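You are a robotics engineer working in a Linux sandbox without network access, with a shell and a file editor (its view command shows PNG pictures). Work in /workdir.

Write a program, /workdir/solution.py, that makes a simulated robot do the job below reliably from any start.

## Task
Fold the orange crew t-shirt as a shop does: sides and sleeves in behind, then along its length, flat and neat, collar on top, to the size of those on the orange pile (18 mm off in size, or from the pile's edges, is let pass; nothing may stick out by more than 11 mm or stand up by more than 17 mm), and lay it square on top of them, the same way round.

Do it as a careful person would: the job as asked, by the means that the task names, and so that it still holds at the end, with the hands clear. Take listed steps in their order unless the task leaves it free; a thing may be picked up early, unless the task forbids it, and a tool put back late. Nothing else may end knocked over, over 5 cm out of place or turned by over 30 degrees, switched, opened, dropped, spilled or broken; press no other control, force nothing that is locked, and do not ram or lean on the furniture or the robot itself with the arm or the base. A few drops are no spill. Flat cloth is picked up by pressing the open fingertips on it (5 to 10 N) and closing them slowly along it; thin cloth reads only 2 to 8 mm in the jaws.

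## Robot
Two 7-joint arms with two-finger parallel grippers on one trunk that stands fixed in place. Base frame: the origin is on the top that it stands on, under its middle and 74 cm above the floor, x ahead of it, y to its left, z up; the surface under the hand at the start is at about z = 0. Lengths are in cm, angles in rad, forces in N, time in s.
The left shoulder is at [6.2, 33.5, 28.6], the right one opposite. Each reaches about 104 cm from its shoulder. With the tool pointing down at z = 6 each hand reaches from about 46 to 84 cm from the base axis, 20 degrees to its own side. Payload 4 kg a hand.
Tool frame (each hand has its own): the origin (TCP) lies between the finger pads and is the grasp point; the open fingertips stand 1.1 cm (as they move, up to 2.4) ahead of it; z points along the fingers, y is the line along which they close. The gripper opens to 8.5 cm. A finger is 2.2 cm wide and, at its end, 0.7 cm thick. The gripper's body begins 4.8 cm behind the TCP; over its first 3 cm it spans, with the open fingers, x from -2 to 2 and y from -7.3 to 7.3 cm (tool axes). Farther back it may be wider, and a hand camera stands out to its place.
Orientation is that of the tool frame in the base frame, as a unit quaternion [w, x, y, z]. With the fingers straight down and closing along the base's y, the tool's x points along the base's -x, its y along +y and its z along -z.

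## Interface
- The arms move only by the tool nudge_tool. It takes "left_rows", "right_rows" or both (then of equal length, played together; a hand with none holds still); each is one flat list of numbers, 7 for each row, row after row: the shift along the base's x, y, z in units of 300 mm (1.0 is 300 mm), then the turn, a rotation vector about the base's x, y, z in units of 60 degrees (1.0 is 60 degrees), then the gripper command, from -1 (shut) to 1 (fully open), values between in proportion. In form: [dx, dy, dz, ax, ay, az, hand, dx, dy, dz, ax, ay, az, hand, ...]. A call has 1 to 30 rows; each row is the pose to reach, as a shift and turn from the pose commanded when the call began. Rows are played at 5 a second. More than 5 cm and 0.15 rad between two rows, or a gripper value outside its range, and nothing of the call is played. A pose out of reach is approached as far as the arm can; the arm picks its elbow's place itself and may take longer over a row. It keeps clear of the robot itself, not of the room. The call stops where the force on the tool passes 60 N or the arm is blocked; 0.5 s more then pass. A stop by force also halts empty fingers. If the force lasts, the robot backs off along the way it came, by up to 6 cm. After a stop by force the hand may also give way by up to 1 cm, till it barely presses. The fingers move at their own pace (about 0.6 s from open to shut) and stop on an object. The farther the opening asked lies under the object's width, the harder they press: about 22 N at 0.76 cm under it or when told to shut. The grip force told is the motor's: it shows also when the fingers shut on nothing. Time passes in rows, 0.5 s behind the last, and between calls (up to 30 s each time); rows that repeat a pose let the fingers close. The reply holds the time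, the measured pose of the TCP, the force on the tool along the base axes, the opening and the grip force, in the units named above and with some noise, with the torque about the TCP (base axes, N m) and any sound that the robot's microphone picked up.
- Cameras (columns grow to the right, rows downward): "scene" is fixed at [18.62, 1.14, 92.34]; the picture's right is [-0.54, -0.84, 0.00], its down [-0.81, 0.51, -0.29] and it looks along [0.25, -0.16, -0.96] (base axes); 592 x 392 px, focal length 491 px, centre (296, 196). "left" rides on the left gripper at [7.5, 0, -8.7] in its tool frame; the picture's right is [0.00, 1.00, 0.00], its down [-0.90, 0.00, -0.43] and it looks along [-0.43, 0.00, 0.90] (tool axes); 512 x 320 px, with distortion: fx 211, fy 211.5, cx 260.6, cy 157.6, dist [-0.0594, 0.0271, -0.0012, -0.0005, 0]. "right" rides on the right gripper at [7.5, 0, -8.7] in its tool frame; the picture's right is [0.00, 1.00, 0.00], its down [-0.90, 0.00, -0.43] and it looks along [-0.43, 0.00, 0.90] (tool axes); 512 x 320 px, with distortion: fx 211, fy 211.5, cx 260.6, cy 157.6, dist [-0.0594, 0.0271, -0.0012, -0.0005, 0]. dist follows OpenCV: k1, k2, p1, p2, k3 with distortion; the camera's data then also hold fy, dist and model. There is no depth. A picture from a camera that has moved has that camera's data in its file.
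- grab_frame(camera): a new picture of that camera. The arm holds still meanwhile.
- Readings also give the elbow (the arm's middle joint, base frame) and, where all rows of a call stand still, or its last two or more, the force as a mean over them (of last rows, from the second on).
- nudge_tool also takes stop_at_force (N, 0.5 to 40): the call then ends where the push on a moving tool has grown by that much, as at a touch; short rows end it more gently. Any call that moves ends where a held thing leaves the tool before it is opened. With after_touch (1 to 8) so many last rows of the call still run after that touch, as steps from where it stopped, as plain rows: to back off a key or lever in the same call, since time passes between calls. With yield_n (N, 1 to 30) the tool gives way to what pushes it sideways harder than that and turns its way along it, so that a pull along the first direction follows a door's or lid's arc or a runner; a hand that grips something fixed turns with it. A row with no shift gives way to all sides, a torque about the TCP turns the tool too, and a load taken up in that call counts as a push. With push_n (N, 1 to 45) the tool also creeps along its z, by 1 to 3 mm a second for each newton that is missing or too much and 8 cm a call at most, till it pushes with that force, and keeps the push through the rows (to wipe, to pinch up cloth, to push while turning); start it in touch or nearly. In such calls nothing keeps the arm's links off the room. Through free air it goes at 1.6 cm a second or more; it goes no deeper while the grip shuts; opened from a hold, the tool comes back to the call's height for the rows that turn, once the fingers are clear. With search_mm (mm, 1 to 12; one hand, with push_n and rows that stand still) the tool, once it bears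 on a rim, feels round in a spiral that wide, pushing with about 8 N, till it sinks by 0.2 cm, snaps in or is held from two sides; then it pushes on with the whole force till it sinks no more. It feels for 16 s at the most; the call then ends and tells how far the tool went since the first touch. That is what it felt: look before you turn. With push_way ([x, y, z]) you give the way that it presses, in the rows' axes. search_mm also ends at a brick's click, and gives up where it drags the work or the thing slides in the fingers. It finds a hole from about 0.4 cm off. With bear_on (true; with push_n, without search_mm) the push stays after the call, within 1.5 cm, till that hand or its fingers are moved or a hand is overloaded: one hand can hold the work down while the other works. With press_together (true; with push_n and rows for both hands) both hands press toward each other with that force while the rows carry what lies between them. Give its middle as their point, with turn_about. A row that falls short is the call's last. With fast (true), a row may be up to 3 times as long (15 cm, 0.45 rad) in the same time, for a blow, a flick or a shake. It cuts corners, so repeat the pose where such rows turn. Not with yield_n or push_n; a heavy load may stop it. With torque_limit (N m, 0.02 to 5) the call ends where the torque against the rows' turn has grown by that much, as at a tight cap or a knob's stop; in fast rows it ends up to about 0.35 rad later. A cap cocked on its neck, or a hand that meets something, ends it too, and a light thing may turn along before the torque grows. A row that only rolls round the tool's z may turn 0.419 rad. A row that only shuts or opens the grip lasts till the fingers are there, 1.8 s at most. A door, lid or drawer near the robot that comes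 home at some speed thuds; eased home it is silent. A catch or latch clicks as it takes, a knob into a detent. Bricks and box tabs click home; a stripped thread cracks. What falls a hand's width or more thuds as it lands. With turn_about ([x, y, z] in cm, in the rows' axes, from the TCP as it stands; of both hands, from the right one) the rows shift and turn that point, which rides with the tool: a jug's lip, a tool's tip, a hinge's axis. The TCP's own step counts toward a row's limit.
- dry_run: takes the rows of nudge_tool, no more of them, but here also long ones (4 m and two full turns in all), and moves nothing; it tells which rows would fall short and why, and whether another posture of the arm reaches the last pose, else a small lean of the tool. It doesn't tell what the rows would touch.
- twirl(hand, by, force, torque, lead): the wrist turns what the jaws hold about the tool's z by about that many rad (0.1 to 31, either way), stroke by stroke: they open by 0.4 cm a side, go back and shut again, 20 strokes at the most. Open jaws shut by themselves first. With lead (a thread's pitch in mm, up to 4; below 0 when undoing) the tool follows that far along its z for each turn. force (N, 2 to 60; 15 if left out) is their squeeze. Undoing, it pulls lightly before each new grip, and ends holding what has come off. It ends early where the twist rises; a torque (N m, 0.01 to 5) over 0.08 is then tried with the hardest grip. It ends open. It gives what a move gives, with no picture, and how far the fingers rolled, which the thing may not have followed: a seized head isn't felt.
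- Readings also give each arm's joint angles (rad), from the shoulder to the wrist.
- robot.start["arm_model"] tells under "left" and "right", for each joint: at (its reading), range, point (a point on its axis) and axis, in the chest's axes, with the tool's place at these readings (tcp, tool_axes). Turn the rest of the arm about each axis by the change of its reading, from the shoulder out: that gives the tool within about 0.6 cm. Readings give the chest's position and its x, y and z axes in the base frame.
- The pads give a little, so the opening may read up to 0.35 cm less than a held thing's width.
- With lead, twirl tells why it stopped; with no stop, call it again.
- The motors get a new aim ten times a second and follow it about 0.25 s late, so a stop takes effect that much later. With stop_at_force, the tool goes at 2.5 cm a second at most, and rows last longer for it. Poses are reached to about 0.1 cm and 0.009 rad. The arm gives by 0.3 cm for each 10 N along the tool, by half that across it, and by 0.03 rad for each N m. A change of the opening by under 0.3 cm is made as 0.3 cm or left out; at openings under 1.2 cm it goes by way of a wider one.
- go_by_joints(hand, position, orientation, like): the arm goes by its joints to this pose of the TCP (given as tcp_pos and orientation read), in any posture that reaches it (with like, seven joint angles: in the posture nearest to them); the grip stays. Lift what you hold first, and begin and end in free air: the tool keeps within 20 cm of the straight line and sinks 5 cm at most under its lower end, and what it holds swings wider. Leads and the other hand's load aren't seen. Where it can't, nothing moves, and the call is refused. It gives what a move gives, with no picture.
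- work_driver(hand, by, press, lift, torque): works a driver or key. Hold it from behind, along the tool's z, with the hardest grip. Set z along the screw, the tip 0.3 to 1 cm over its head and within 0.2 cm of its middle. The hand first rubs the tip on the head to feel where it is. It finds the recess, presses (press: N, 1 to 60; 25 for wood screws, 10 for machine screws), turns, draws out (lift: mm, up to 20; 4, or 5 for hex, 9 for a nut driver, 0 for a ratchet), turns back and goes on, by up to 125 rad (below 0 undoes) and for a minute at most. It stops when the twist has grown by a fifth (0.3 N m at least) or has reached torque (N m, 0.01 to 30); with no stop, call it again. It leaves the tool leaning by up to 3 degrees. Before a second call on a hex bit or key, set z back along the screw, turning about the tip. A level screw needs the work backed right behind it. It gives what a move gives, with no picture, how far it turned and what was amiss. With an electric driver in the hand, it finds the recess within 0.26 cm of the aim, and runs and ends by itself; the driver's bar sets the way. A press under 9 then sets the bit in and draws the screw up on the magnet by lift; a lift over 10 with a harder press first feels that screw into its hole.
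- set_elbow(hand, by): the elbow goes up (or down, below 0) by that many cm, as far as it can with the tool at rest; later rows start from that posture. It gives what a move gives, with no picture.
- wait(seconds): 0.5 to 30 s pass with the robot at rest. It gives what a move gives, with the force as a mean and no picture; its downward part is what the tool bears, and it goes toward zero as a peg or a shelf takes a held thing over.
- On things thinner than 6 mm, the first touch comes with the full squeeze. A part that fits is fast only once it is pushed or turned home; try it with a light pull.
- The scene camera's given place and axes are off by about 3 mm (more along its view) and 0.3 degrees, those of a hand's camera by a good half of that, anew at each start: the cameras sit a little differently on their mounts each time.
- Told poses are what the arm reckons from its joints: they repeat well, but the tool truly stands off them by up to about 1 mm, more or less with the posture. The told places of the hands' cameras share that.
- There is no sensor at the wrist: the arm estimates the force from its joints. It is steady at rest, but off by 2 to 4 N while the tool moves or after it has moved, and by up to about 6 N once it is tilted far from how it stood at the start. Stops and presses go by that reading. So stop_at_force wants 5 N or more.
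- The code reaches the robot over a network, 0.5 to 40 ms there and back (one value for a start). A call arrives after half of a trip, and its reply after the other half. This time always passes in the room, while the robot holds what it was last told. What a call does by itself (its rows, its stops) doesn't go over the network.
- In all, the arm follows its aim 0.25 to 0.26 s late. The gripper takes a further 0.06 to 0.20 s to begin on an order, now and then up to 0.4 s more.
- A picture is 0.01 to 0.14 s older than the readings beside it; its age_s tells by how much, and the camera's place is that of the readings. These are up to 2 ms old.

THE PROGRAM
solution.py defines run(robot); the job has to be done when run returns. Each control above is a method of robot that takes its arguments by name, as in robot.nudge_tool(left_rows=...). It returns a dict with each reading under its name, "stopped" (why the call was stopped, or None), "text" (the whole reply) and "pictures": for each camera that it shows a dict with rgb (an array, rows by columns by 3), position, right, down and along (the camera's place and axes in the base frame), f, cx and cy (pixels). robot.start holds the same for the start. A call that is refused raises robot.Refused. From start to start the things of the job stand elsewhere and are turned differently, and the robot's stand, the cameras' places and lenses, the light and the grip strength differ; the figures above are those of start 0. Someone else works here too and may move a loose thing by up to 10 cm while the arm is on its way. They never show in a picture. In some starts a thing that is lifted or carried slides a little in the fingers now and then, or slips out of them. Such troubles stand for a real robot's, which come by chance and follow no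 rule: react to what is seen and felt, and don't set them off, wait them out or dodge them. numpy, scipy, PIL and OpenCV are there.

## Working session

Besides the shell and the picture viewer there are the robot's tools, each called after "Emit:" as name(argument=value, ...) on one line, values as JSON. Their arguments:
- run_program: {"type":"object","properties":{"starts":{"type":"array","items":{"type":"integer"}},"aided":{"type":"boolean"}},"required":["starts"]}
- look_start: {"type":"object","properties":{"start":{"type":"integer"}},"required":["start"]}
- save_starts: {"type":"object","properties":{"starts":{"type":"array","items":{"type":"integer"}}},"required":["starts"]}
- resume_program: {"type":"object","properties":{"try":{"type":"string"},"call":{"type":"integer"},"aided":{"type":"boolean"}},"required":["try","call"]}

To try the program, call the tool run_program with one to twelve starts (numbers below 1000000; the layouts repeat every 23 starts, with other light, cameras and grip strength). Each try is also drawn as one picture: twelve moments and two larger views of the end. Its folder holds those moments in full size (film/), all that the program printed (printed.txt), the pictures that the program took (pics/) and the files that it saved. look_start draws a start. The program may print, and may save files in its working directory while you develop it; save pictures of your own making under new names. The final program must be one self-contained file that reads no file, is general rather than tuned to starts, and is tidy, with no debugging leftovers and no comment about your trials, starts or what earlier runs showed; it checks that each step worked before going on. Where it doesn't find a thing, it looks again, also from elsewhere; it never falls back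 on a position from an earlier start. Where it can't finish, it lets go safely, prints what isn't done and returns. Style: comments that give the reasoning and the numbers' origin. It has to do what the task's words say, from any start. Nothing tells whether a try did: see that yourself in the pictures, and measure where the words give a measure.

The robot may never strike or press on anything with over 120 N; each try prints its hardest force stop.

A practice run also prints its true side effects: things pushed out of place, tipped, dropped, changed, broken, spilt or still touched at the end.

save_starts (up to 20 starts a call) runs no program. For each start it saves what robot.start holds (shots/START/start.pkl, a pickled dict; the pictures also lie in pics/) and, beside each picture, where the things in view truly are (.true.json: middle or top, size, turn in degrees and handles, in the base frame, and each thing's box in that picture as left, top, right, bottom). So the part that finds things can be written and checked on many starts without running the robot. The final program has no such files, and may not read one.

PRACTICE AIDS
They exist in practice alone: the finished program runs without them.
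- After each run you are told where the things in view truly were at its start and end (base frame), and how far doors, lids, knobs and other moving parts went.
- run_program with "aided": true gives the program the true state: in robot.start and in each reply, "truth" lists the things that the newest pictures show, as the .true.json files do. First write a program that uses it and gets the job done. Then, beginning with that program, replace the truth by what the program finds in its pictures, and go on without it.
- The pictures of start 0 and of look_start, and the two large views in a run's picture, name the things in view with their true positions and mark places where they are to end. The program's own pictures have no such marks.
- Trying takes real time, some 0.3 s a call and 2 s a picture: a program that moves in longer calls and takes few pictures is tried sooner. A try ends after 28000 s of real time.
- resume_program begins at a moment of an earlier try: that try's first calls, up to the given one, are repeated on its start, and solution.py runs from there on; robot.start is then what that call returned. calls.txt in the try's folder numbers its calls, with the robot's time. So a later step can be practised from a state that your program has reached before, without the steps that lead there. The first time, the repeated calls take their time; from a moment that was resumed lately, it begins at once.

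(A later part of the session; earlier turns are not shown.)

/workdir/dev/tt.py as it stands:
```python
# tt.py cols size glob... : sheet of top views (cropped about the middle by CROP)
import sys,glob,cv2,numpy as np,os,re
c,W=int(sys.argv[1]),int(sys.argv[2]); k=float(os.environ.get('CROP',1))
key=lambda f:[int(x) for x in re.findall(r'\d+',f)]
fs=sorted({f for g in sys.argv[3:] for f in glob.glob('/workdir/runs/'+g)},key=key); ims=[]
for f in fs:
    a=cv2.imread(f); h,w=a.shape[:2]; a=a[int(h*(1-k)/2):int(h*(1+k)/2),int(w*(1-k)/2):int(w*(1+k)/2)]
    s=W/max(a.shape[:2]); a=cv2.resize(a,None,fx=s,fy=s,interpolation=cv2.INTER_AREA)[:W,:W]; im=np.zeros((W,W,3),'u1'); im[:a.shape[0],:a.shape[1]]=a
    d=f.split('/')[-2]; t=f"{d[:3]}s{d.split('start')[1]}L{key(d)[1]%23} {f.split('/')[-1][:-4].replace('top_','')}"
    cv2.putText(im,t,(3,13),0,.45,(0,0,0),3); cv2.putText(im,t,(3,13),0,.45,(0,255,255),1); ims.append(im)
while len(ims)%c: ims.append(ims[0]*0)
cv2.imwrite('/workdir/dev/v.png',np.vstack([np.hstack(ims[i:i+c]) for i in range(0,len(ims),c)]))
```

View /workdir/dev/v.png

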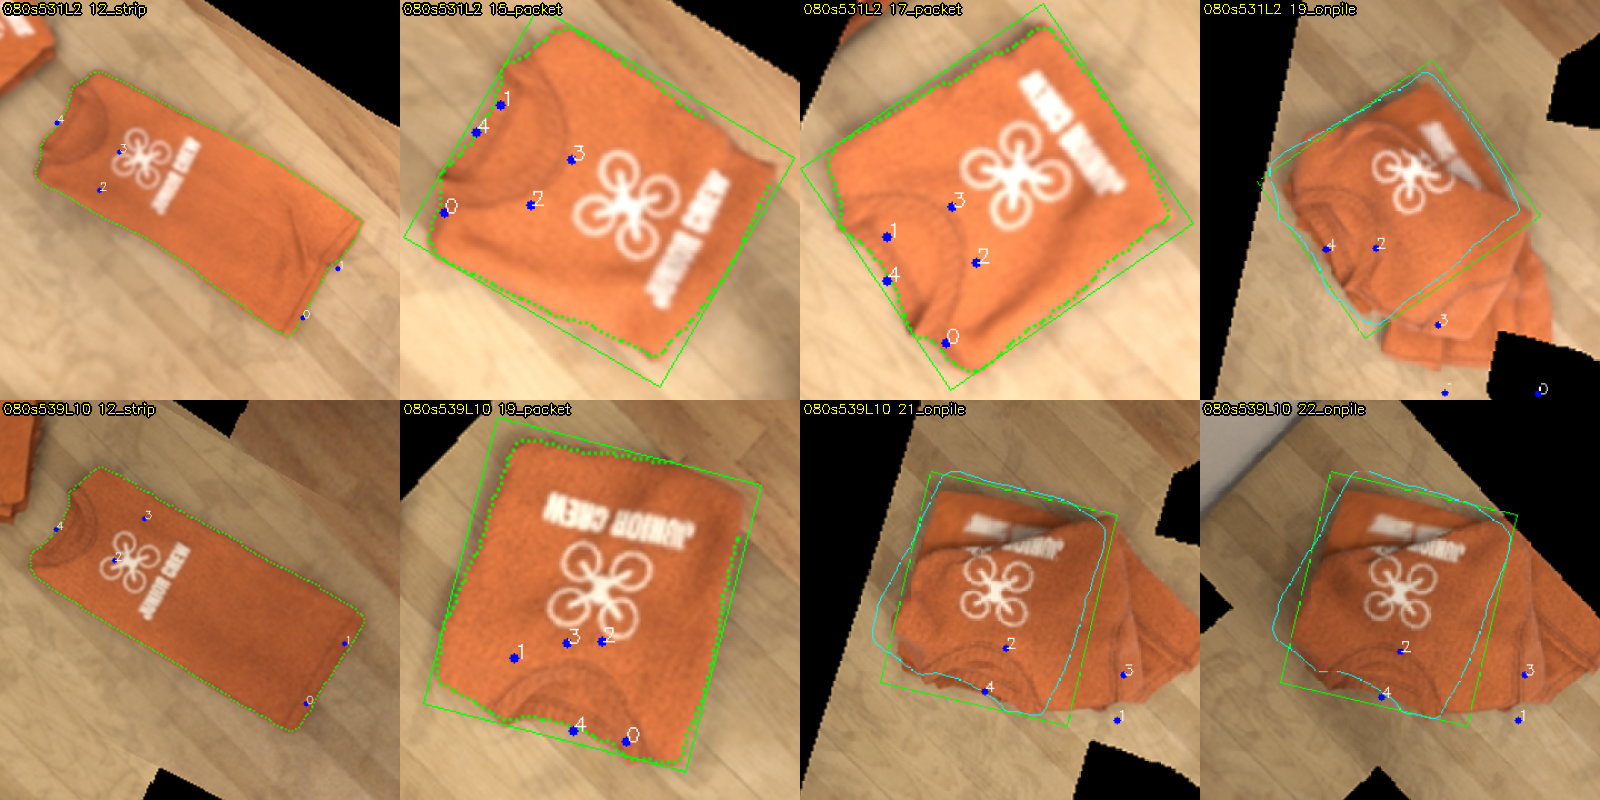

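```bash
cd /workdir; cat dev/dbg.py | head -120; grep -n -A14 'NOTE pull' runs/080_start531/log.txt | cut -c1-260; grep -n -A14 'NOTE pull' runs/080_start539/log.txt | cut -c1-260
```

```text
# development helpers, appended to the program's parts
import os, time, pickle, traceback
def log(*a):
    with open('log.txt','a') as f: print(*a,file=f)
def start_no():
    import re
    return int(re.findall(r'start(\d+)',os.getcwd())[-1])
class Spy:
    def __init__(s,robot):
        s.robot=robot; s.start=robot.start; s.Refused=robot.Refused; s.n=0; s.pics=[]; s.tag=''; s.truth={}; s.last=robot.start; s.t0=time.time()
        s.note(robot.start)
        if 'arm_model' not in s.start:
            log('resumed; keys',list(s.start))
            s.start={**pickle.load(open(f'/workdir/shots/{start_no()%23}/start.pkl','rb')),**s.start}
    def note(s,r):
        for t in r.get('truth',[]) or []:
            if 'crew' in t['name']: s.truth['shirt']=t
            elif 'folded' in t['name'] and t['centre'][2]>2: s.truth['pile']=t
    def __getattr__(s,name):
        f=getattr(s.robot,name)
        def call(**k):
            t=time.time(); s.n+=1
            try: r=f(**k)
            except Exception as e:
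                log(f'#{s.n} {name} REFUSED {e}'); raise
            s.note(r)
            if name=='grab_frame':
                s.pics.append((f'#{s.n} {s.tag}',k['camera'],dict(r['pictures'][k['camera']],joints={h:s.last[h+'_joint angles'] for h in HANDS},truth=dict(s.truth))))
                t=s.truth.get('shirt',{})
                log(f'#{s.n} pic[{len(s.pics)-1}] {k["camera"]} {s.tag}',*[t.get(x) for x in('own_corners','neck','lies_open','top_z')])
            elif 'time' in r:
                s.last=r
                hs=[h for h in HANDS if h+'_rows' in k or k.get('hand')==h] or HANDS
                log(f'#{s.n} {name[:5]} {s.tag} t={r["time"]} real={time.time()-t:.0f}',*[f"{h[0]}:{np.round(r[h+'_tcp_pos'],1).tolist()} F{r[h+'_wrist_force']} o{r[h+'_opening']}" for h in hs],(r['stopped'] or '')[:110])
            return r
        return call
    def save(s):
        pickle.dump(s.pics,open('pics.pkl','wb')); log('END real',round(time.time()-s.t0),'sim',s.last['time'])
_shown=[0]
def show(grid,rgb,name,marks=(),lines=(),box=None):
    im=np.ascontiguousarray(rgb[::-1,::-1].astype('u1')); k=2 if grid.cell>=.2 and im.shape[0]<400 else 1
    im=cv2.resize(im,None,fx=k,fy=k,interpolation=cv2.INTER_CUBIC)
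    def px(p):
        i=(np.asarray(p)[:2]-grid.low)/grid.cell
        return int((grid.shape[1]-.5-i[1])*k),int((grid.shape[0]-.5-i[0])*k)
    for j,l in enumerate(lines): cv2.polylines(im,[np.array([px(p) for p in l])],True,[(0,255,0),(0,255,255),(255,0,255)][j%3],1)
    for j,p in enumerate(marks):
        cv2.circle(im,px(p),3,(0,0,255),-1); cv2.putText(im,str(j),px(p),0,.45,(255,255,255),1)
    _shown[0]+=1
    cv2.imwrite(f'top_{_shown[0]:02d}_{name}.png',im[:,:,::-1])
def variant():
    import fcntl
    with open('/workdir/dev/queue.txt','r+') as f:
        fcntl.flock(f,fcntl.LOCK_EX); L=f.read().split(); f.seek(0); f.truncate(); f.write(' '.join(L[1:]))
    log('variant',L[:1]); return L[0] if L else 'a'
182:NOTE pull 0.77 cpu 111
183-#140 go_by  t=323.8 real=4 l:[53.6, 41.9, 10.8] F[0.7, -0.8, 0.9] o8.52 
184-#141 pic[29] left  [[33.2, 40.2, 1.2], [42.0, 45.0, 0.1], [39.9, 37.7, 1.1], [44.5, 39.7, 0.9]] [38.4, 45.0, 0.7] 0.27 3.7
185-#142 nudge  t=325.5 real=11 l:[53.0, 41.5, 2.4] F[-0.7, -0.6, 10.3] o6.64 
186-#143 nudge  t=327.0 real=24 l:[50.7, 40.0, 3.1] F[4.4, 0.0, 9.1] o0.6 
187-#144 nudge  t=330.9 real=44 l:[74.2, 56.8, 7.6] F[0.1, -0.8, 1.7] o0.52 
188-#145 nudge  t=332.2 real=14 l:[75.9, 58.1, 7.7] F[0.8, -0.9, 0.4] o5.0 
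189-#146 nudge  t=333.3 real=7 l:[77.3, 59.0, 13.3] F[1.3, 0.2, 1.4] o5.0 
190-#147 nudge  t=334.7 real=2 l:[76.6, 58.5, 18.8] F[-0.2, -1.2, 0.3] o8.48 
191-#148 go_by  t=337.3 real=2 l:[67.1, 46.8, 32.2] F[0.9, -1.0, -0.3] o8.48 
192-#149 pic[30] left  [[46.5, 36.8, 0.9], [46.6, 47.3, 1.2], [62.9, 55.0, 4.3], [54.2, 48.0, 2.0]] [62.7, 60.7, 4.4] 0.36 8.1
193-TRUTH c [ 0.5 -7.4] top 8.1 corners [[4.4, 7.6], [-6.2, 11.2], [-12.4, -16.2], [3.8, -28.1]] own [[-0.1, -26.6], [-8.5, -20.4], [-5.2, -2.7], [-4.6, -13.8], [-9.9, 0.5]] pile moved [-0.1 -0.3]
194-NOTE onpile [-0.9, 11.9, -0.9, 1.1] [0.5, -0.4, -0.5, 0.9] 2.7 0.75 cpu 111
195-#150 go_by  t=339.3 real=2 l:[77.5, 50.0, 17.7] F[1.5, -1.8, 1.2] o8.48 
196-#151 nudge  t=346.0 real=27 l:[65.6, 56.6, 9.4] F[0.9, -0.9, 1.9] o3.04 
196:NOTE pull 0.48 cpu 114
197-#150 go_by  t=346.1 real=6 l:[65.3, 30.3, 11.1] F[1.1, -2.5, 1.5] o8.52 
198-#151 pic[30] left  [[51.3, 17.1, 0.7], [58.1, 26.3, 0.2], [59.5, 19.1, 2.0], [59.4, 22.0, 1.1]] [52.1, 21.4, 0.4] 0.26 3.6
199-#152 nudge  t=347.8 real=15 l:[65.1, 29.2, 2.6] F[-2.5, -0.7, 7.8] o6.65 
200-#153 nudge  t=349.3 real=25 l:[64.3, 26.5, 3.4] F[-1.1, 0.2, 5.8] o0.53 
201-#154 nudge  t=353.2 real=56 l:[70.6, 55.8, 7.8] F[0.7, -2.3, -0.9] o0.43 
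202-#155 nudge  t=354.5 real=22 l:[71.2, 57.8, 7.0] F[-1.3, -1.3, 1.0] o4.99 
203-#156 nudge  t=355.6 real=7 l:[71.6, 59.5, 12.7] F[-0.2, -1.6, -0.4] o4.99 
204-#157 nudge  t=356.4 real=1 l:[71.4, 58.4, 18.0] F[1.0, 0.4, -0.9] o8.47 
205-#158 go_by  t=360.5 real=6 l:[68.0, 41.8, 32.0] F[1.6, -0.4, 0.0] o8.47 
206-#159 pic[31] left  [[61.0, 23.0, 0.9], [56.0, 34.1, 1.1], [64.2, 46.6, 4.4], [61.1, 33.3, 2.4]] [59.3, 49.0, 4.3] 0.34 7.9
207-TRUTH c [-0.2 -7.1] top 7.9 corners [[11.4, -12.0], [2.5, 9.4], [-10.6, 5.8], [0.5, -28.2]] own [[-3.3, -25.5], [-10.5, -15.7], [-5.0, -1.8], [-5.3, -15.4], [-10.3, -0.5]] pile moved [-0.2 -0.2]
208-NOTE onpile [-0.1, 14.1, -0.4, 0.4] [-0.1, -0.6, 0.6, 2.3] -4.3 0.88 cpu 114
209-#160 go_by  t=371.9 real=17 l:[77.6, 51.7, 17.7] F[0.0, -2.3, 2.1] o8.47 
210-#161 nudge  t=378.4 real=63 l:[64.8, 48.5, 9.4] F[0.1, 0.3, -0.6] o2.95 
```

```bash
cd /workdir; cat dev/dbg2.py; cat dev/exp17.py; cat dev/setup.py; for d in runs/07[0-9]_start60 runs/06[4-9]_start60; do echo == $d; grep -E 'TRUTH|open' $d/log.txt | cut -c1-200 | head -4; done | head -60
```

```text
def plan_pic(self,plan,name,poly=None):
    b=self.bench; k=2; g=b.grid; im=np.stack([(b.depth(g.xy)>0)*(90+90*(b.clearance>0))]*3,-1).astype('u1'); im=np.ascontiguousarray(cv2.resize(im,None,fx=k,fy=k)[::-1,::-1])
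    px=lambda p:(int((g.shape[1]-.5-(p[1]-g.low[1]))*k),int((g.shape[0]-.5-(p[0]-g.low[0]))*k))
    cv2.fillPoly(im,[np.array([px(p) for p in b.pile.corners()])],(60,120,200))
    if poly is not None: cv2.polylines(im,[np.array([px(p) for p in poly])],True,(0,0,0),1)
    for h,P in plan.poses.items():
        c=(255,0,0) if h=='left' else (0,0,255); cv2.polylines(im,[np.array([px(p) for p,r in P])],False,c,1); cv2.circle(im,px(P[0][0]),4,c,1); cv2.circle(im,px(max(P,key=lambda t:t[0][2])[0]),3,c,-1)
    _shown[0]+=1; cv2.imwrite(f'plan_{_shown[0]:02d}_{name}.png',im[40:-40,30:-30])
def _note(self,*a):
    if isinstance(a[-1],Plan): plan_pic(self,a[-1],a[0],getattr(self,'poly',None)); a=a[:-1]
    log('NOTE',*[np.round(x,1).tolist() if isinstance(x,(np.ndarray,float)) and np.size(x)>1 else (round(float(x),2) if isinstance(x,float) else x) for x in a],'cpu',round(time.process_time()))
_states=[]
def mosaic(view):
    P=view.grid.points(view.z); rgb=np.zeros((*view.grid.shape,3)); ws=np.zeros(view.grid.shape)+1e-30
    for p in view.pictures:
        seen,c=p.sample(P,p.rgb); w=seen*(unit(p.eye-P)[...,2]/norm(p.eye-P)*50)**12; rgb+=c*w[...,None]; ws+=w
    return rgb/ws[...,None]
def _show(self,cloth,name,lines=(),marks=None):
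    v=cloth.view; t=self.rig.robot.truth.get('shirt'); b=self.bench
    c=np.clip(((cloth.centre-v.grid.low)/v.grid.cell).astype(int),0,None); n=int((40 if cloth.area>620 or 'lane' in name else 22)/v.grid.cell); lo=np.maximum(c-n,0); rgb=mosaic(v)[lo[0]:c[0]+n,lo[1]:c[1]+n]
    g=Grid(v.grid.low+lo*v.grid.cell,v.grid.low+(lo+rgb.shape[:2])*v.grid.cell-1e-6,v.grid.cell)
    k=v.grid.read(np.arange(v.known.size).reshape(v.known.shape).astype('f4'),cloth.rim[cloth.true_edge],0).astype(int)
    full=mosaic(v); full.reshape(-1,3)[k]=(0,255,0); rgb=full[lo[0]:c[0]+n,lo[1]:c[1]+n]
    show(g,rgb,name,(t['own_corners']+[t['neck']] if t else []) if marks is None else marks,[None][:0]+list(lines))
    log('SEE',name,'area',round(cloth.area),'print',round(cloth.print_area),'unseen',cloth.unseen,'centre',np.round(cloth.centre,1))
    spy=self.rig.robot; ids=[[i for i,(_,_,d) in enumerate(spy.pics) if d['rgb'] is p.rgb] for p in v.pictures]
    _states.append(dict(name=name,pics=[i[0] for i in ids if i],centre=(v.grid.xy[0,0]+v.grid.xy[-1,-1])/2,pile=b.pile.__dict__,normal=b.normal,offset=b.offset,clearance=b.clearance,walls=self.rig.walls,colours=dict(b.colours),truth=t,call=spy.n))
    pickle.dump(_states,open('states.pkl','wb')); pickle.dump(spy.pics,open('pics.pkl','wb'))
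Job.note=_note; Job.show=_show
def why(g,ways):
    out=[];T={}
    for h,W in ways.items():
        arm=g.arms[h]; best=None
        for price,poses,note in W:
            for sw in SWIVELS:
                q=arm.postures(poses[0][0][None],poses[0][1][None],np.array([sw])); row=[]
                for k,(p,r) in enumerate(poses):
                    p0,r0=poses[max(k-1,0)]; w=(0,'')
                    for f in(.25,.5,.75,1):
                        goal=p0+(p-p0)*f; q=arm.follow(q,goal[None],(Rotation.from_rotvec(turn_between(r0,r)*f).as_matrix()@r0)[None],3); s=arm.spheres(q)
                        m=np.minimum(q-arm.low,arm.high-q)[0]; wl=g.walls; g.walls=[]; a=g.strain(h,q,s)[0]; g.walls=wl; b=g.strain(h,q,s)[0]-a; j=(short(m,.2)/.15).max()**2
                        c={'j%d'%m.argmin():j,'wall':b,'near':a-j,'miss':3*short(.3,norm(arm.forward(q)[0][0]-goal))}; kk=max(c,key=c.get); w=max(w,(sum(c.values()),kk))
                    row.append(w)
                if best is None or max(row)[0]<max(best)[0]: best=row; P=poses
        out.append(h+' '+' '.join(f'{k}:{v:.1f}{n}@{np.round(P[k][0]).tolist()}' for k,(v,n) in enumerate(best) if v>.7) if best else h+' noway')
    return ' | '.join(out)
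_choose=Rig.choose
def _ch(self,prices,build,*a,**k):
    try: return _choose(self,prices,build,*a,**k)
    except Trouble:
        for i in np.argsort(prices)[[0,3,12,40] if len(prices)>40 else [0]]: log('WHY',round(float(prices[i]),2),why(self,build(i)))
        raise
if os.environ.get('WHY'): Rig.choose=_ch

def _top(self,view,name,lines=()):
    t=self.rig.robot.truth; sh=t.get('shirt'); show(view.grid,mosaic(view),name,sh['own_corners']+[sh['neck']] if sh else [],lines)
    if sh and 'pile' in t:
        P=facing(t['pile']['centre'][:2],t['pile']['yaw']-90)
        log('TRUTH c',P.local(np.array(sh['centre'][:2])).round(1),'top',sh['top_z'],'corners',P.local(np.array(sh['corners'])[:,:2]).round(1).tolist(),'own',P.local(np.array(sh['own_corners']+[sh['neck']])[:,:2]).round(1).tolist(),'pile moved',self.bench.pile.local(P.origin).round(1))
Job.show_top=_top
def body(robot):
    global PULL_TRAILS
    v=variant(); PULL_TRAILS=(int(v),)
    j=resumed(robot); j.rig.block=j.bench.pile; j.tucks=4
    c=np.array(robot.truth['shirt']['centre'][:2])
    old=j.smooth
    def smooth(side):
        j.lies_well(np.zeros((1,2))); old(side)
    j.smooth=smooth
    log('RESULT',j.stack(c)); robot.wait(seconds=.5)
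def resumed(robot):
    import sys; sys.path.insert(0,'/workdir/dev'); from sim import LAY
    j=Job(robot); g,b=j.rig,j.bench; a,d,end,px,py,pa,hx,hy=LAY[start_no()%23]; b.normal=heading(a); b.along=left_of(b.normal); b.offset=d
    g.walls=[(-b.normal,80-d),(b.along,end),(-b.along,70)]; taken=np.zeros(b.grid.shape,bool)
    for n,o in g.walls: taken|=b.grid.xy@n>o
    for f in (*b.columns,(0,0)): taken|=norm(b.grid.xy-f)<6
    b.clearance=b.grid.depth(~taken); b.pile=Slab((px,py),heading(pa),(24.1,21.5),4.1); b.learn=lambda p:None
    g.grip={h:g.opening(h) if g.opening(h)>1 else 0. for h in HANDS}
    return j
def corners(j): return np.array(j.rig.robot.truth['shirt']['own_corners'])[:,:2]
== runs/070_start60
== runs/071_start60
== runs/072_start60
== runs/073_start60
== runs/074_start60
== runs/075_start60
== runs/076_start60
== runs/077_start60
TRUTH c [ 1.3 -0.2] top 8.8 corners [[12.3, -9.3], [9.6, 10.5], [-11.3, 8.2], [-8.8, -11.7]] own [[-9.0, -5.4], [-7.4, 5.4], [-0.5, -6.3], [-5.2, -0.9], [-10.7, 3.5]] pile moved [-0.4 -0. ]
TRUTH c [2.  0.1] top 7.4 corners [[13.0, -9.0], [11.6, 10.7], [-11.3, 8.3], [-7.9, -11.5]] own [[-8.4, -5.2], [-6.8, 5.3], [0.2, -6.2], [-4.6, -0.5], [-10.6, 3.7]] pile moved [-0.4 -0. ]
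== runs/078_start60
TRUTH c [ 1.2 -0.3] top 8.5 corners [[12.2, -9.4], [9.4, 10.4], [-11.1, 8.3], [-8.9, -11.7]] own [[-9.0, -5.5], [-7.7, 5.5], [-0.6, -6.5], [-5.4, -1.1], [-10.5, 3.5]] pile moved [-0.4 -0.1]
TRUTH c [2.  0.1] top 7.3 corners [[13.2, -8.9], [11.4, 10.7], [-11.2, 8.6], [-8.0, -11.7]] own [[-8.4, -5.4], [-6.9, 5.5], [0.4, -6.1], [-4.5, -0.4], [-10.5, 3.8]] pile moved [-0.4 -0.1]
== runs/079_start60
TRUTH c [2.  0.1] top 7.4 corners [[13.0, -9.0], [11.6, 10.7], [-11.3, 8.3], [-7.9, -11.5]] own [[-8.4, -5.2], [-6.8, 5.3], [0.2, -6.2], [-4.6, -0.5], [-10.6, 3.7]] pile moved [0. 0.]
TRUTH c [1.7 0.1] top 7.4 corners [[12.8, -8.9], [11.3, 10.7], [-11.4, 8.7], [-8.2, -11.5]] own [[-8.5, -5.2], [-6.9, 5.2], [0.2, -6.2], [-4.8, -0.5], [-10.7, 3.6]] pile moved [0. 0.]
TRUTH c [1.7 0.1] top 7.4 corners [[12.8, -8.9], [11.3, 10.7], [-11.4, 8.6], [-8.2, -11.4]] own [[-8.5, -5.2], [-6.9, 5.2], [0.2, -6.3], [-4.8, -0.5], [-10.9, 3.4]] pile moved [0. 0.]
TRUTH c [2.2 0.1] top 7.8 corners [[13.3, -9.0], [11.5, 10.7], [-11.0, 7.5], [-7.5, -11.5]] own [[-8.0, -5.2], [-6.9, 5.1], [0.8, -6.3], [-4.3, -0.6], [-10.0, 3.7]] pile moved [0. 0.]
== runs/064_start60
== runs/065_start60
== runs/066_start60
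== runs/067_start60
== runs/068_start60
== runs/069_start60
```

```bash
cd /workdir; CROP=0.85 python3 dev/tt.py 6 300 '080_*/top_*_diag.png'; for d in runs/080_*; do echo "== $d"; grep -E -A3 'SEE diag' $d/log.txt | grep -E 'SEE|flanks|NOTE lay|ready' | sed 's/ cpu.*//' | cut -c1-110 | tr '\n' '|'; echo; done
```

```text
== runs/080_start529
SEE diag area 683 print 0 unseen 0.0 centre [ 50.2 -12.6]|NOTE flanks [3.9, 9.0, 9.0]|NOTE lay ('right',) [52.0, 18.0] 160 70 64.0 0.1 0.07 0.06|SEE diag area 920 print 0 unseen 0.0 centre [ 47.7 -13.8]|NOTE flanks [4.1, 9.0, 9.0]|NOTE lay ('right',) [52.0, 18.0] 160 70 64.0 0.1 0.07 0.06|SEE diag area 735 print 0 unseen 0.0 centre [ 49.6 -10.6]|NOTE flanks [3.3, 9.0, 9.0]|NOTE lay ('right',) [52.0, 18.0] 160 70 64.0 0.08 0.07 0.06|SEE diag area 1059 print 15 unseen 0.0 centre [ 44.  -11.1]|NOTE flanks [2.1, 9.0, 9.0]|NOTE lay ('left', 'right') [26.0, -26.0] 110 -160 18 0.63 0.56 0.29|
== runs/080_start530
SEE diag area 1421 print 0 unseen 0.0 centre [ 34.7 -20. ]|NOTE flanks [1.2, 1.3, 9.0, 9.0]|NOTE lay ('left', 'right') [48.0, -12.0] 90 0 13 0.61 0.55 0.24|SEE diag area 1121 print 58 unseen 0.0 centre [ 38.9 -17.1]|NOTE ready 0.34 0.9 39.2|NOTE ready 0.09 28.81 61.7|
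== runs/080_start531
SEE diag area 1258 print 61 unseen 0.0 centre [41.  26.8]|NOTE ready 0.16 48.94 41.3|NOTE ready 0.21 0.8 43.5|SEE diag area 985 print 0 unseen 0.0 centre [36.6 26.2]|NOTE flanks [2.2, 9.0, 9.0]|NOTE lay ('right', 'left') [30.0, 20.0] -130 140 18 0.44 0.32 0.24|
== runs/080_start532
SEE diag area 839 print 19 unseen 0.0 centre [ 40.  -20.2]|NOTE flanks [5.6, 9.0, 9.0]|NOTE lay ('right',) [42.0, -44.0] 20 -70 64.0 0.22 0.2 0.13|SEE diag area 698 print 0 unseen 0.0 centre [ 41.2 -19.5]|NOTE flanks [9, 9]|NOTE lay ('right',) [42.0, -44.0] 20 -70 64.0 0.22 0.2 0.13|
== runs/080_start535
SEE diag area 1274 print 0 unseen 0.0 centre [ 34.4 -19.7]|NOTE flanks [9, 9]|NOTE lay ('right',) [24.0, 2.0] -170 100 64.0 0.18 0.13 0.11|SEE diag area 1225 print 0 unseen 0.0 centre [ 32.7 -20.3]|NOTE flanks [2.2, 2.5, 9.0, 9.0]|NOTE lay ('left', 'right') [44.0, -28.0] 90 0 13 1.48 1.2 0.77|SEE diag area 715 print 0 unseen 0.0 centre [ 40.3 -22. ]|NOTE flanks [2.6, 3.3, 9.0, 9.0]|NOTE lay ('right', 'left') [42.0, -28.0] -90 0 13 1.28 1.04 0.91|
== runs/080_start538
SEE diag area 1004 print 0 unseen 0.0 centre [32.6 15.8]|NOTE flanks [5.7, 8.8, 9.0, 9.0]|NOTE lay ('left',) [24.0, -12.0] -10 -100 64.0 0.07 0.04 0.03|SEE diag area 1191 print 29 unseen 0.0 centre [36.3 12.2]|NOTE flanks [1.0, 9.0, 9.0]|NOTE lay ('right', 'left') [40.0, 38.0] -80 10 10 2.2 1.96 1.73|
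== runs/080_start539
SEE diag area 1305 print 56 unseen 0.0 centre [42.8 17. ]|NOTE ready 0.19 50.42 42.1|NOTE ready 0.16 0.72 44.1|SEE diag area 1048 print 0 unseen 0.0 centre [39.6 26.2]|NOTE flanks [8.3, 9.0, 9.0]|NOTE lay ('left',) [34.0, -20.0] 0 -90 64.0 0.08 0.04 0.02|
== runs/080_start542
SEE diag area 923 print 6 unseen 0.0 centre [37.5 21.8]|NOTE flanks [5.5, 9.0, 9.0]|NOTE lay ('left',) [28.0, -6.0] -10 -100 64.0 0.13 0.06 0.0|
== runs/080_start543
SEE diag area 529 print 0 unseen 0.0 centre [52.1 -6.2]|NOTE flanks [2.5, 9.0, 9.0]|NOTE lay ('right', 'left') [50.0, 2.0] -90 0 18 0.06 0.03 0.01|SEE diag area 952 print 0 unseen 0.0 centre [48.3  0.3]|NOTE flanks [9, 9]|NOTE lay ('right',) [36.0, 28.0] 180 90 64.0 0.04 0.03 0.02|
== runs/080_start546
SEE diag area 1189 print 27 unseen 0.0 centre [41.6 28. ]|NOTE flanks [1.7, 9.0, 9.0]|NOTE lay ('right', 'left') [50.0, 26.0] -100 -10 18 0.31 0.14 0.02|SEE diag area 1431 print 0 unseen 0.0 centre [45.5 29. ]|NOTE flanks [1.2, 9.0, 9.0]|NOTE lay ('left',) [50.0, 50.0] 150 60 64.0 0.15 0.06 0.0|
== runs/080_start548
SEE diag area 1437 print 0 unseen 0.0 centre [ 38.3 -17.1]|NOTE flanks [1.4, 9.0, 9.0]|NOTE lay ('left', 'right') [48.0, -2.0] 90 0 18 0.27 0.17 0.05|SEE diag area 1388 print 0 unseen 0.0 centre [ 35.  -16.8]|NOTE flanks [1.3, 1.5, 9.0, 9.0]|NOTE lay ('left', 'right') [48.0, -2.0] 90 0 18 1.05 0.77 0.05|
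== runs/080_start549
SEE diag area 1232 print 56 unseen 0.0 centre [39.7 23.6]|NOTE ready 1.16 52.95 17.6|NOTE ready 0.1 1.85 37.7|SEE diag area 999 print 0 unseen 0.0 centre [38.8 23.2]|NOTE flanks [1.9, 9.0, 9.0]|NOTE lay ('right', 'left') [34.0, 16.0] -130 140 13 0.76 0.7 0.58|
```

View /workdir/dev/v.png

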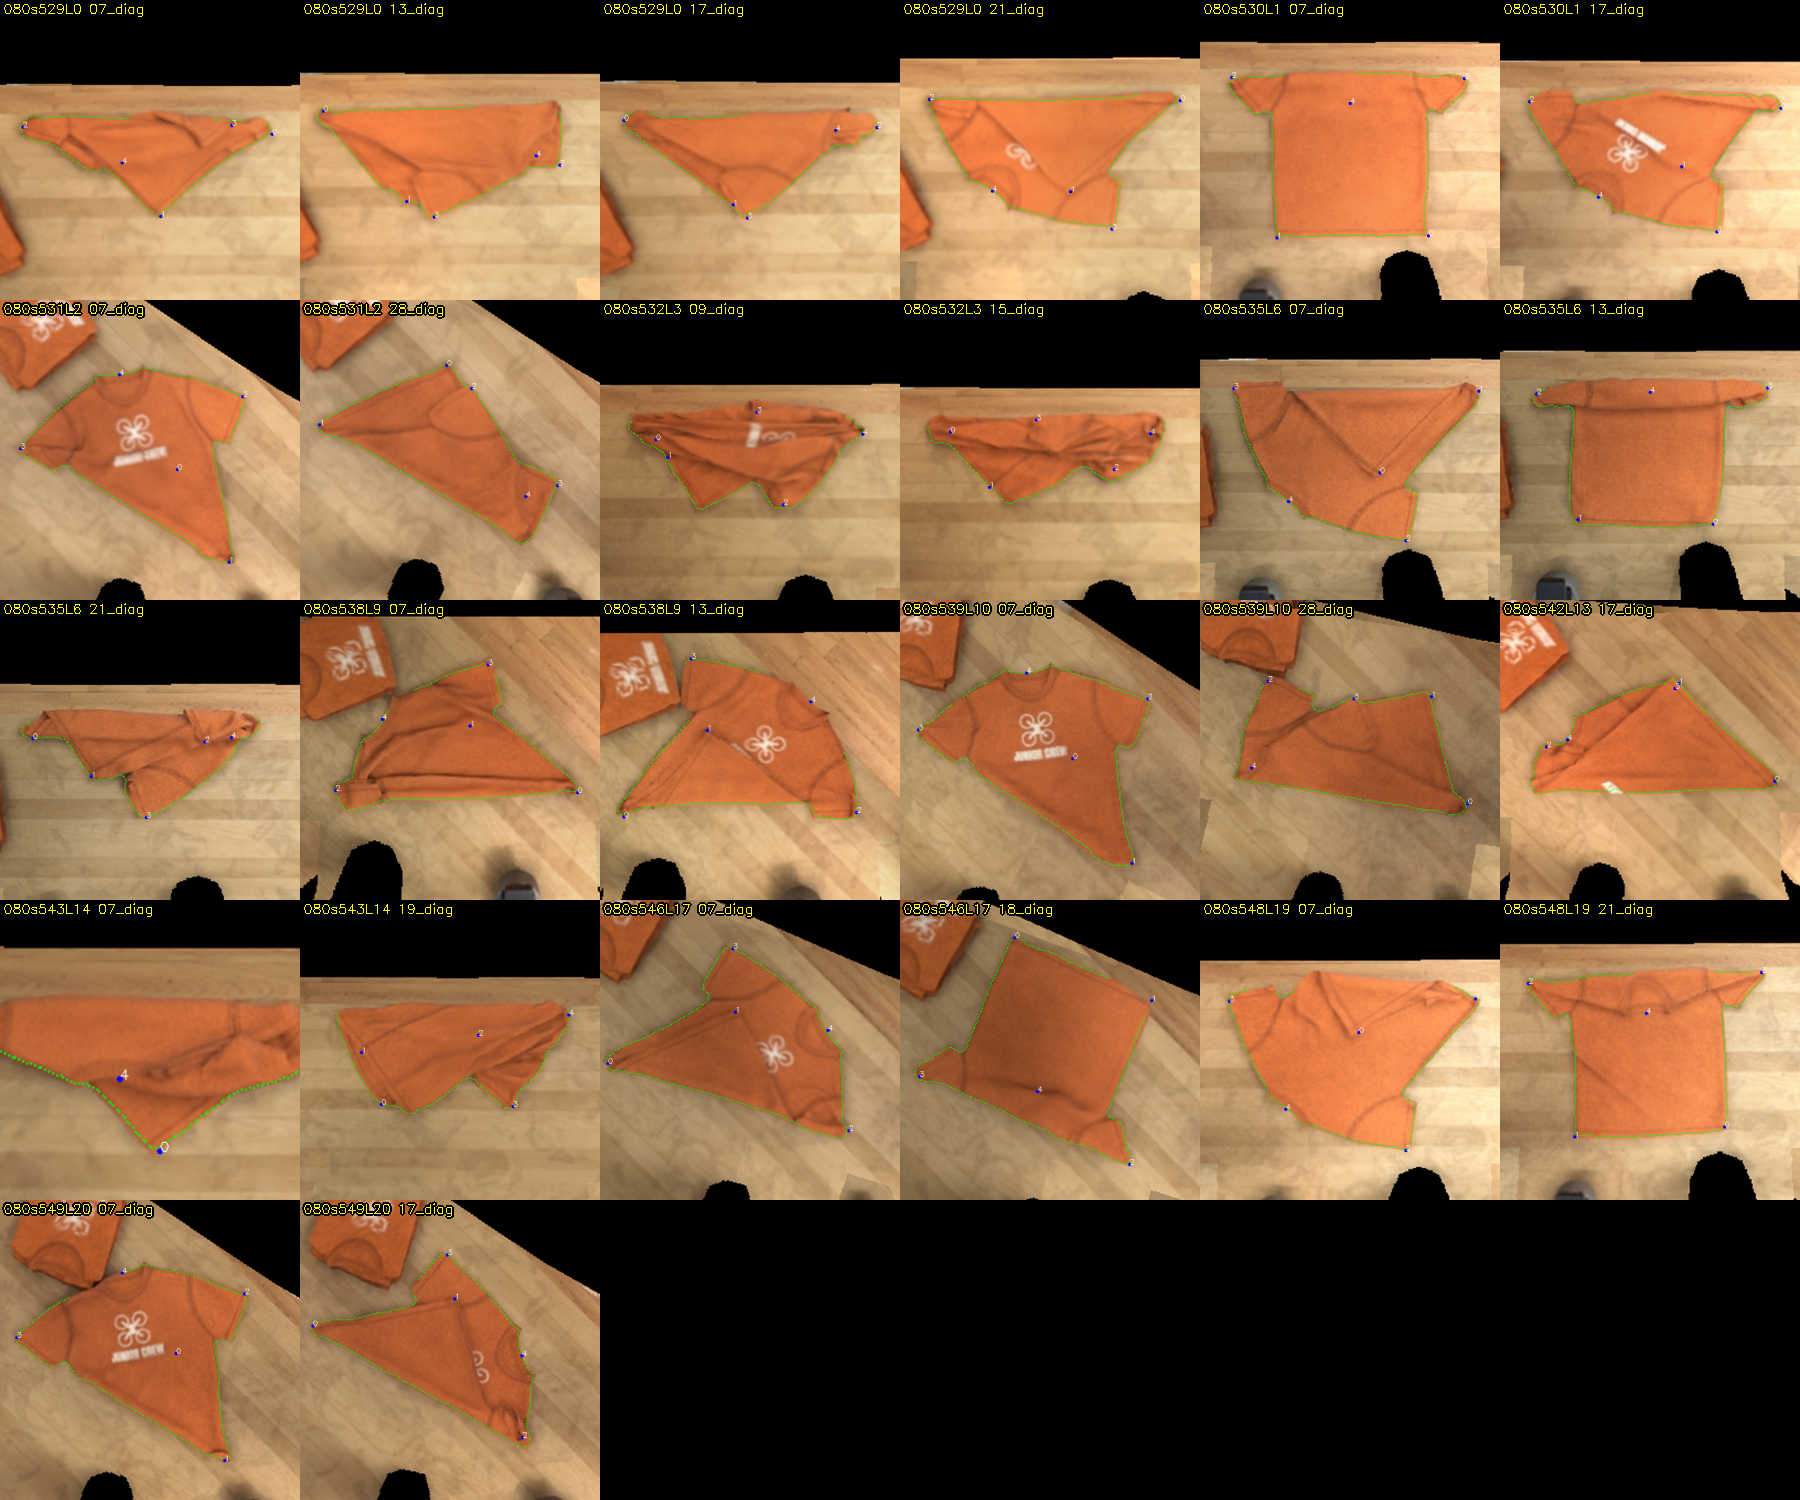

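```bash
cd /workdir; CROP=0.85 python3 dev/tt.py 6 300 '080_*/top_*_side.png'; for d in runs/080_*; do echo "== $d $(grep -E '^SEE|Trouble' $d/log.txt | awk '{printf "%s ", $2}')"; grep -E -A6 'SEE side' $d/log.txt | grep -E 'SEE|flanks|NOTE lay|ready' | sed 's/ cpu.*//; s/unseen.*//; s/NOTE //' | cut -c1-60 | tr '\n' '|'; echo; done
```

```text
== runs/080_start529 heap lane lane diag lane lane diag lane diag lane diag 

== runs/080_start530 heap lane lane diag side side side lane diag side strip 
SEE side area 1046 print 30 |flanks [2.4, 9.0, 9.0]|lay ('left', 'right') [44.0, -12.0] 100 10 13 0.31 0.25 0.21|SEE side area 1008 print 26 |flanks [2.2, 3.5, 9.0, 9.0]|lay ('left', 'right') [44.0, -12.0] 100 10 13 0.3 0.24 0.21|SEE side area 994 print 29 |flanks [3.0, 3.1, 9.0, 9.0]|lay ('right',) [18.0, 6.0] -160 110 64.0 0.34 0.17 0.07|SEE side area 1132 print 59 |ready 0.31 0.18 43.0|lay ('left', 'right') [30.0, -20.0] 90 180 -6 1.69 1.62 1.38|ready 2.43 1.69 42.4|flanks [3.2, 9.0, 9.0]|
== runs/080_start531 heap lane lane diag side strip tucked packet packet lane lane lane diag 
SEE side area 1477 print 63 |ready 0.33 0.12 43.1|lay ('left', 'right') [36.0, 22.0] 60 150 -6 1.02 0.96 0.93|ready 0.33 0.22 44.8|lay ('left', 'right') [50.0, 14.0] 60 -30 -6 1.04 0.97 0.93|flanks [9, 9]|
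== runs/080_start532 heap lane lane lane diag lane lane diag lane lane lane 

== runs/080_start535 heap lane lane diag lane lane diag side lane lane diag 
SEE side area 1059 print 24 |flanks [2.3, 2.9, 9.0, 9.0]|lay ('right',) [30.0, -54.0] 0 -90 64.0 0.46 0.25 0.09|
== runs/080_start538 heap lane lane diag lane lane diag side side side lane 
SEE side area 1064 print 54 |flanks [2.6, 9.0, 9.0]|lay ('right', 'left') [46.0, 6.0] -130 -40 13 1.68 1.63 1.52|SEE side area 1087 print 57 |flanks [9, 9]|lay ('right', 'left') [46.0, 6.0] -130 -40 13 1.93 1.66 1.52|SEE side area 1116 print 55 |flanks [9, 9]|lay ('left',) [24.0, -12.0] -10 -100 64.0 0.06 0.04 0.03|
== runs/080_start539 heap lane lane diag side strip tucked packet packet packet lane lane diag lane 
SEE side area 1461 print 56 |ready 0.6 0.14 43.5|lay ('left', 'right') [38.0, 16.0] 60 150 -6 1.15 1.08 1.06|ready 0.19 0.15 44.6|lay ('left', 'right') [52.0, 8.0] 60 -30 -6 1.13 1.07 1.02|flanks [2.5, 9.0, 9.0]|
== runs/080_start542 heap lane lane Trouble unknown side strip lane lane diag lane lane 
SEE side area 1259 print 58 |ready 1.66 0.16 43.6|ready 0.13 0.31 43.8|lay ('left', 'right') [44.0, 12.0] 60 -30 -6 1.54 1.48 1.44|flanks [3.1, 9.0, 9.0]|
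== runs/080_start543 heap lane lane diag side side side lane lane diag lane 
SEE side area 1110 print 0 |flanks [1.8, 9.0, 9.0]|lay ('left', 'right') [26.0, -24.0] 110 -160 18 0.88 0.78 0.|SEE side area 1161 print 49 |ready 0.56 3.11 45.9|ready 0.31 1.47 43.5|flanks [5.1, 5.4, 9.0, 9.0]|lay ('left', 'right') [26.0, -24.0] 110 -160 18 0.91 0.8 0.5|SEE side area 1243 print 52 |ready 0.48 2.51 45.8|ready 0.35 1.31 44.4|flanks [4.8, 6.1, 9.0, 9.0]|lay ('right',) [36.0, 28.0] 180 90 64.0 0.09 0.04 0.02|
== runs/080_start546 heap lane lane diag side strip lane lane diag lane lane 
SEE side area 1429 print 62 |ready 0.44 0.18 45.4|lay ('right', 'left') [40.0, 10.0] -120 -30 -6 1.0 0.93 0.9|ready 0.21 0.18 43.8|lay ('right', 'left') [32.0, 18.0] -140 130 -6 1.29 1.16 0.9|flanks [9, 9]|
== runs/080_start548 heap lane lane diag side strip tucked packet badpacket lane lane diag side 
SEE side area 1338 print 63 |ready 1.15 0.11 43.1|ready 0.23 0.06 44.7|lay ('left', 'right') [46.0, -4.0] 90 0 -6 0.89 0.85 0.82|flanks [9, 9]|SEE side area 1196 print 58 |ready 3.85 0.24 46.7|ready 2.73 0.09 42.7|flanks [9, 9]|lay ('left', 'right') [48.0, -2.0] 90 0 18 0.14 0.08 0.05|
== runs/080_start549 heap lane lane diag side strip lane lane diag side side 
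SEE side area 1312 print 57 |ready 1.73 0.16 43.2|ready 0.18 0.19 44.4|lay ('left', 'right') [44.0, 4.0] 60 -30 -6 1.49 1.43 1.4|flanks [3.4, 9.0, 9.0]|SEE side area 1098 print 0 |flanks [9, 9]|lay ('right', 'left') [46.0, 6.0] -120 -30 13 0.33 0.26 0.23|SEE side area 1222 print 57 |ready 0.24 0.13 44.9|lay ('right', 'left') [40.0, 12.0] -100 -10 -6 1.04 0.77 0.7|ready 2.77 0.58 45.6|flanks [9, 9]|
```

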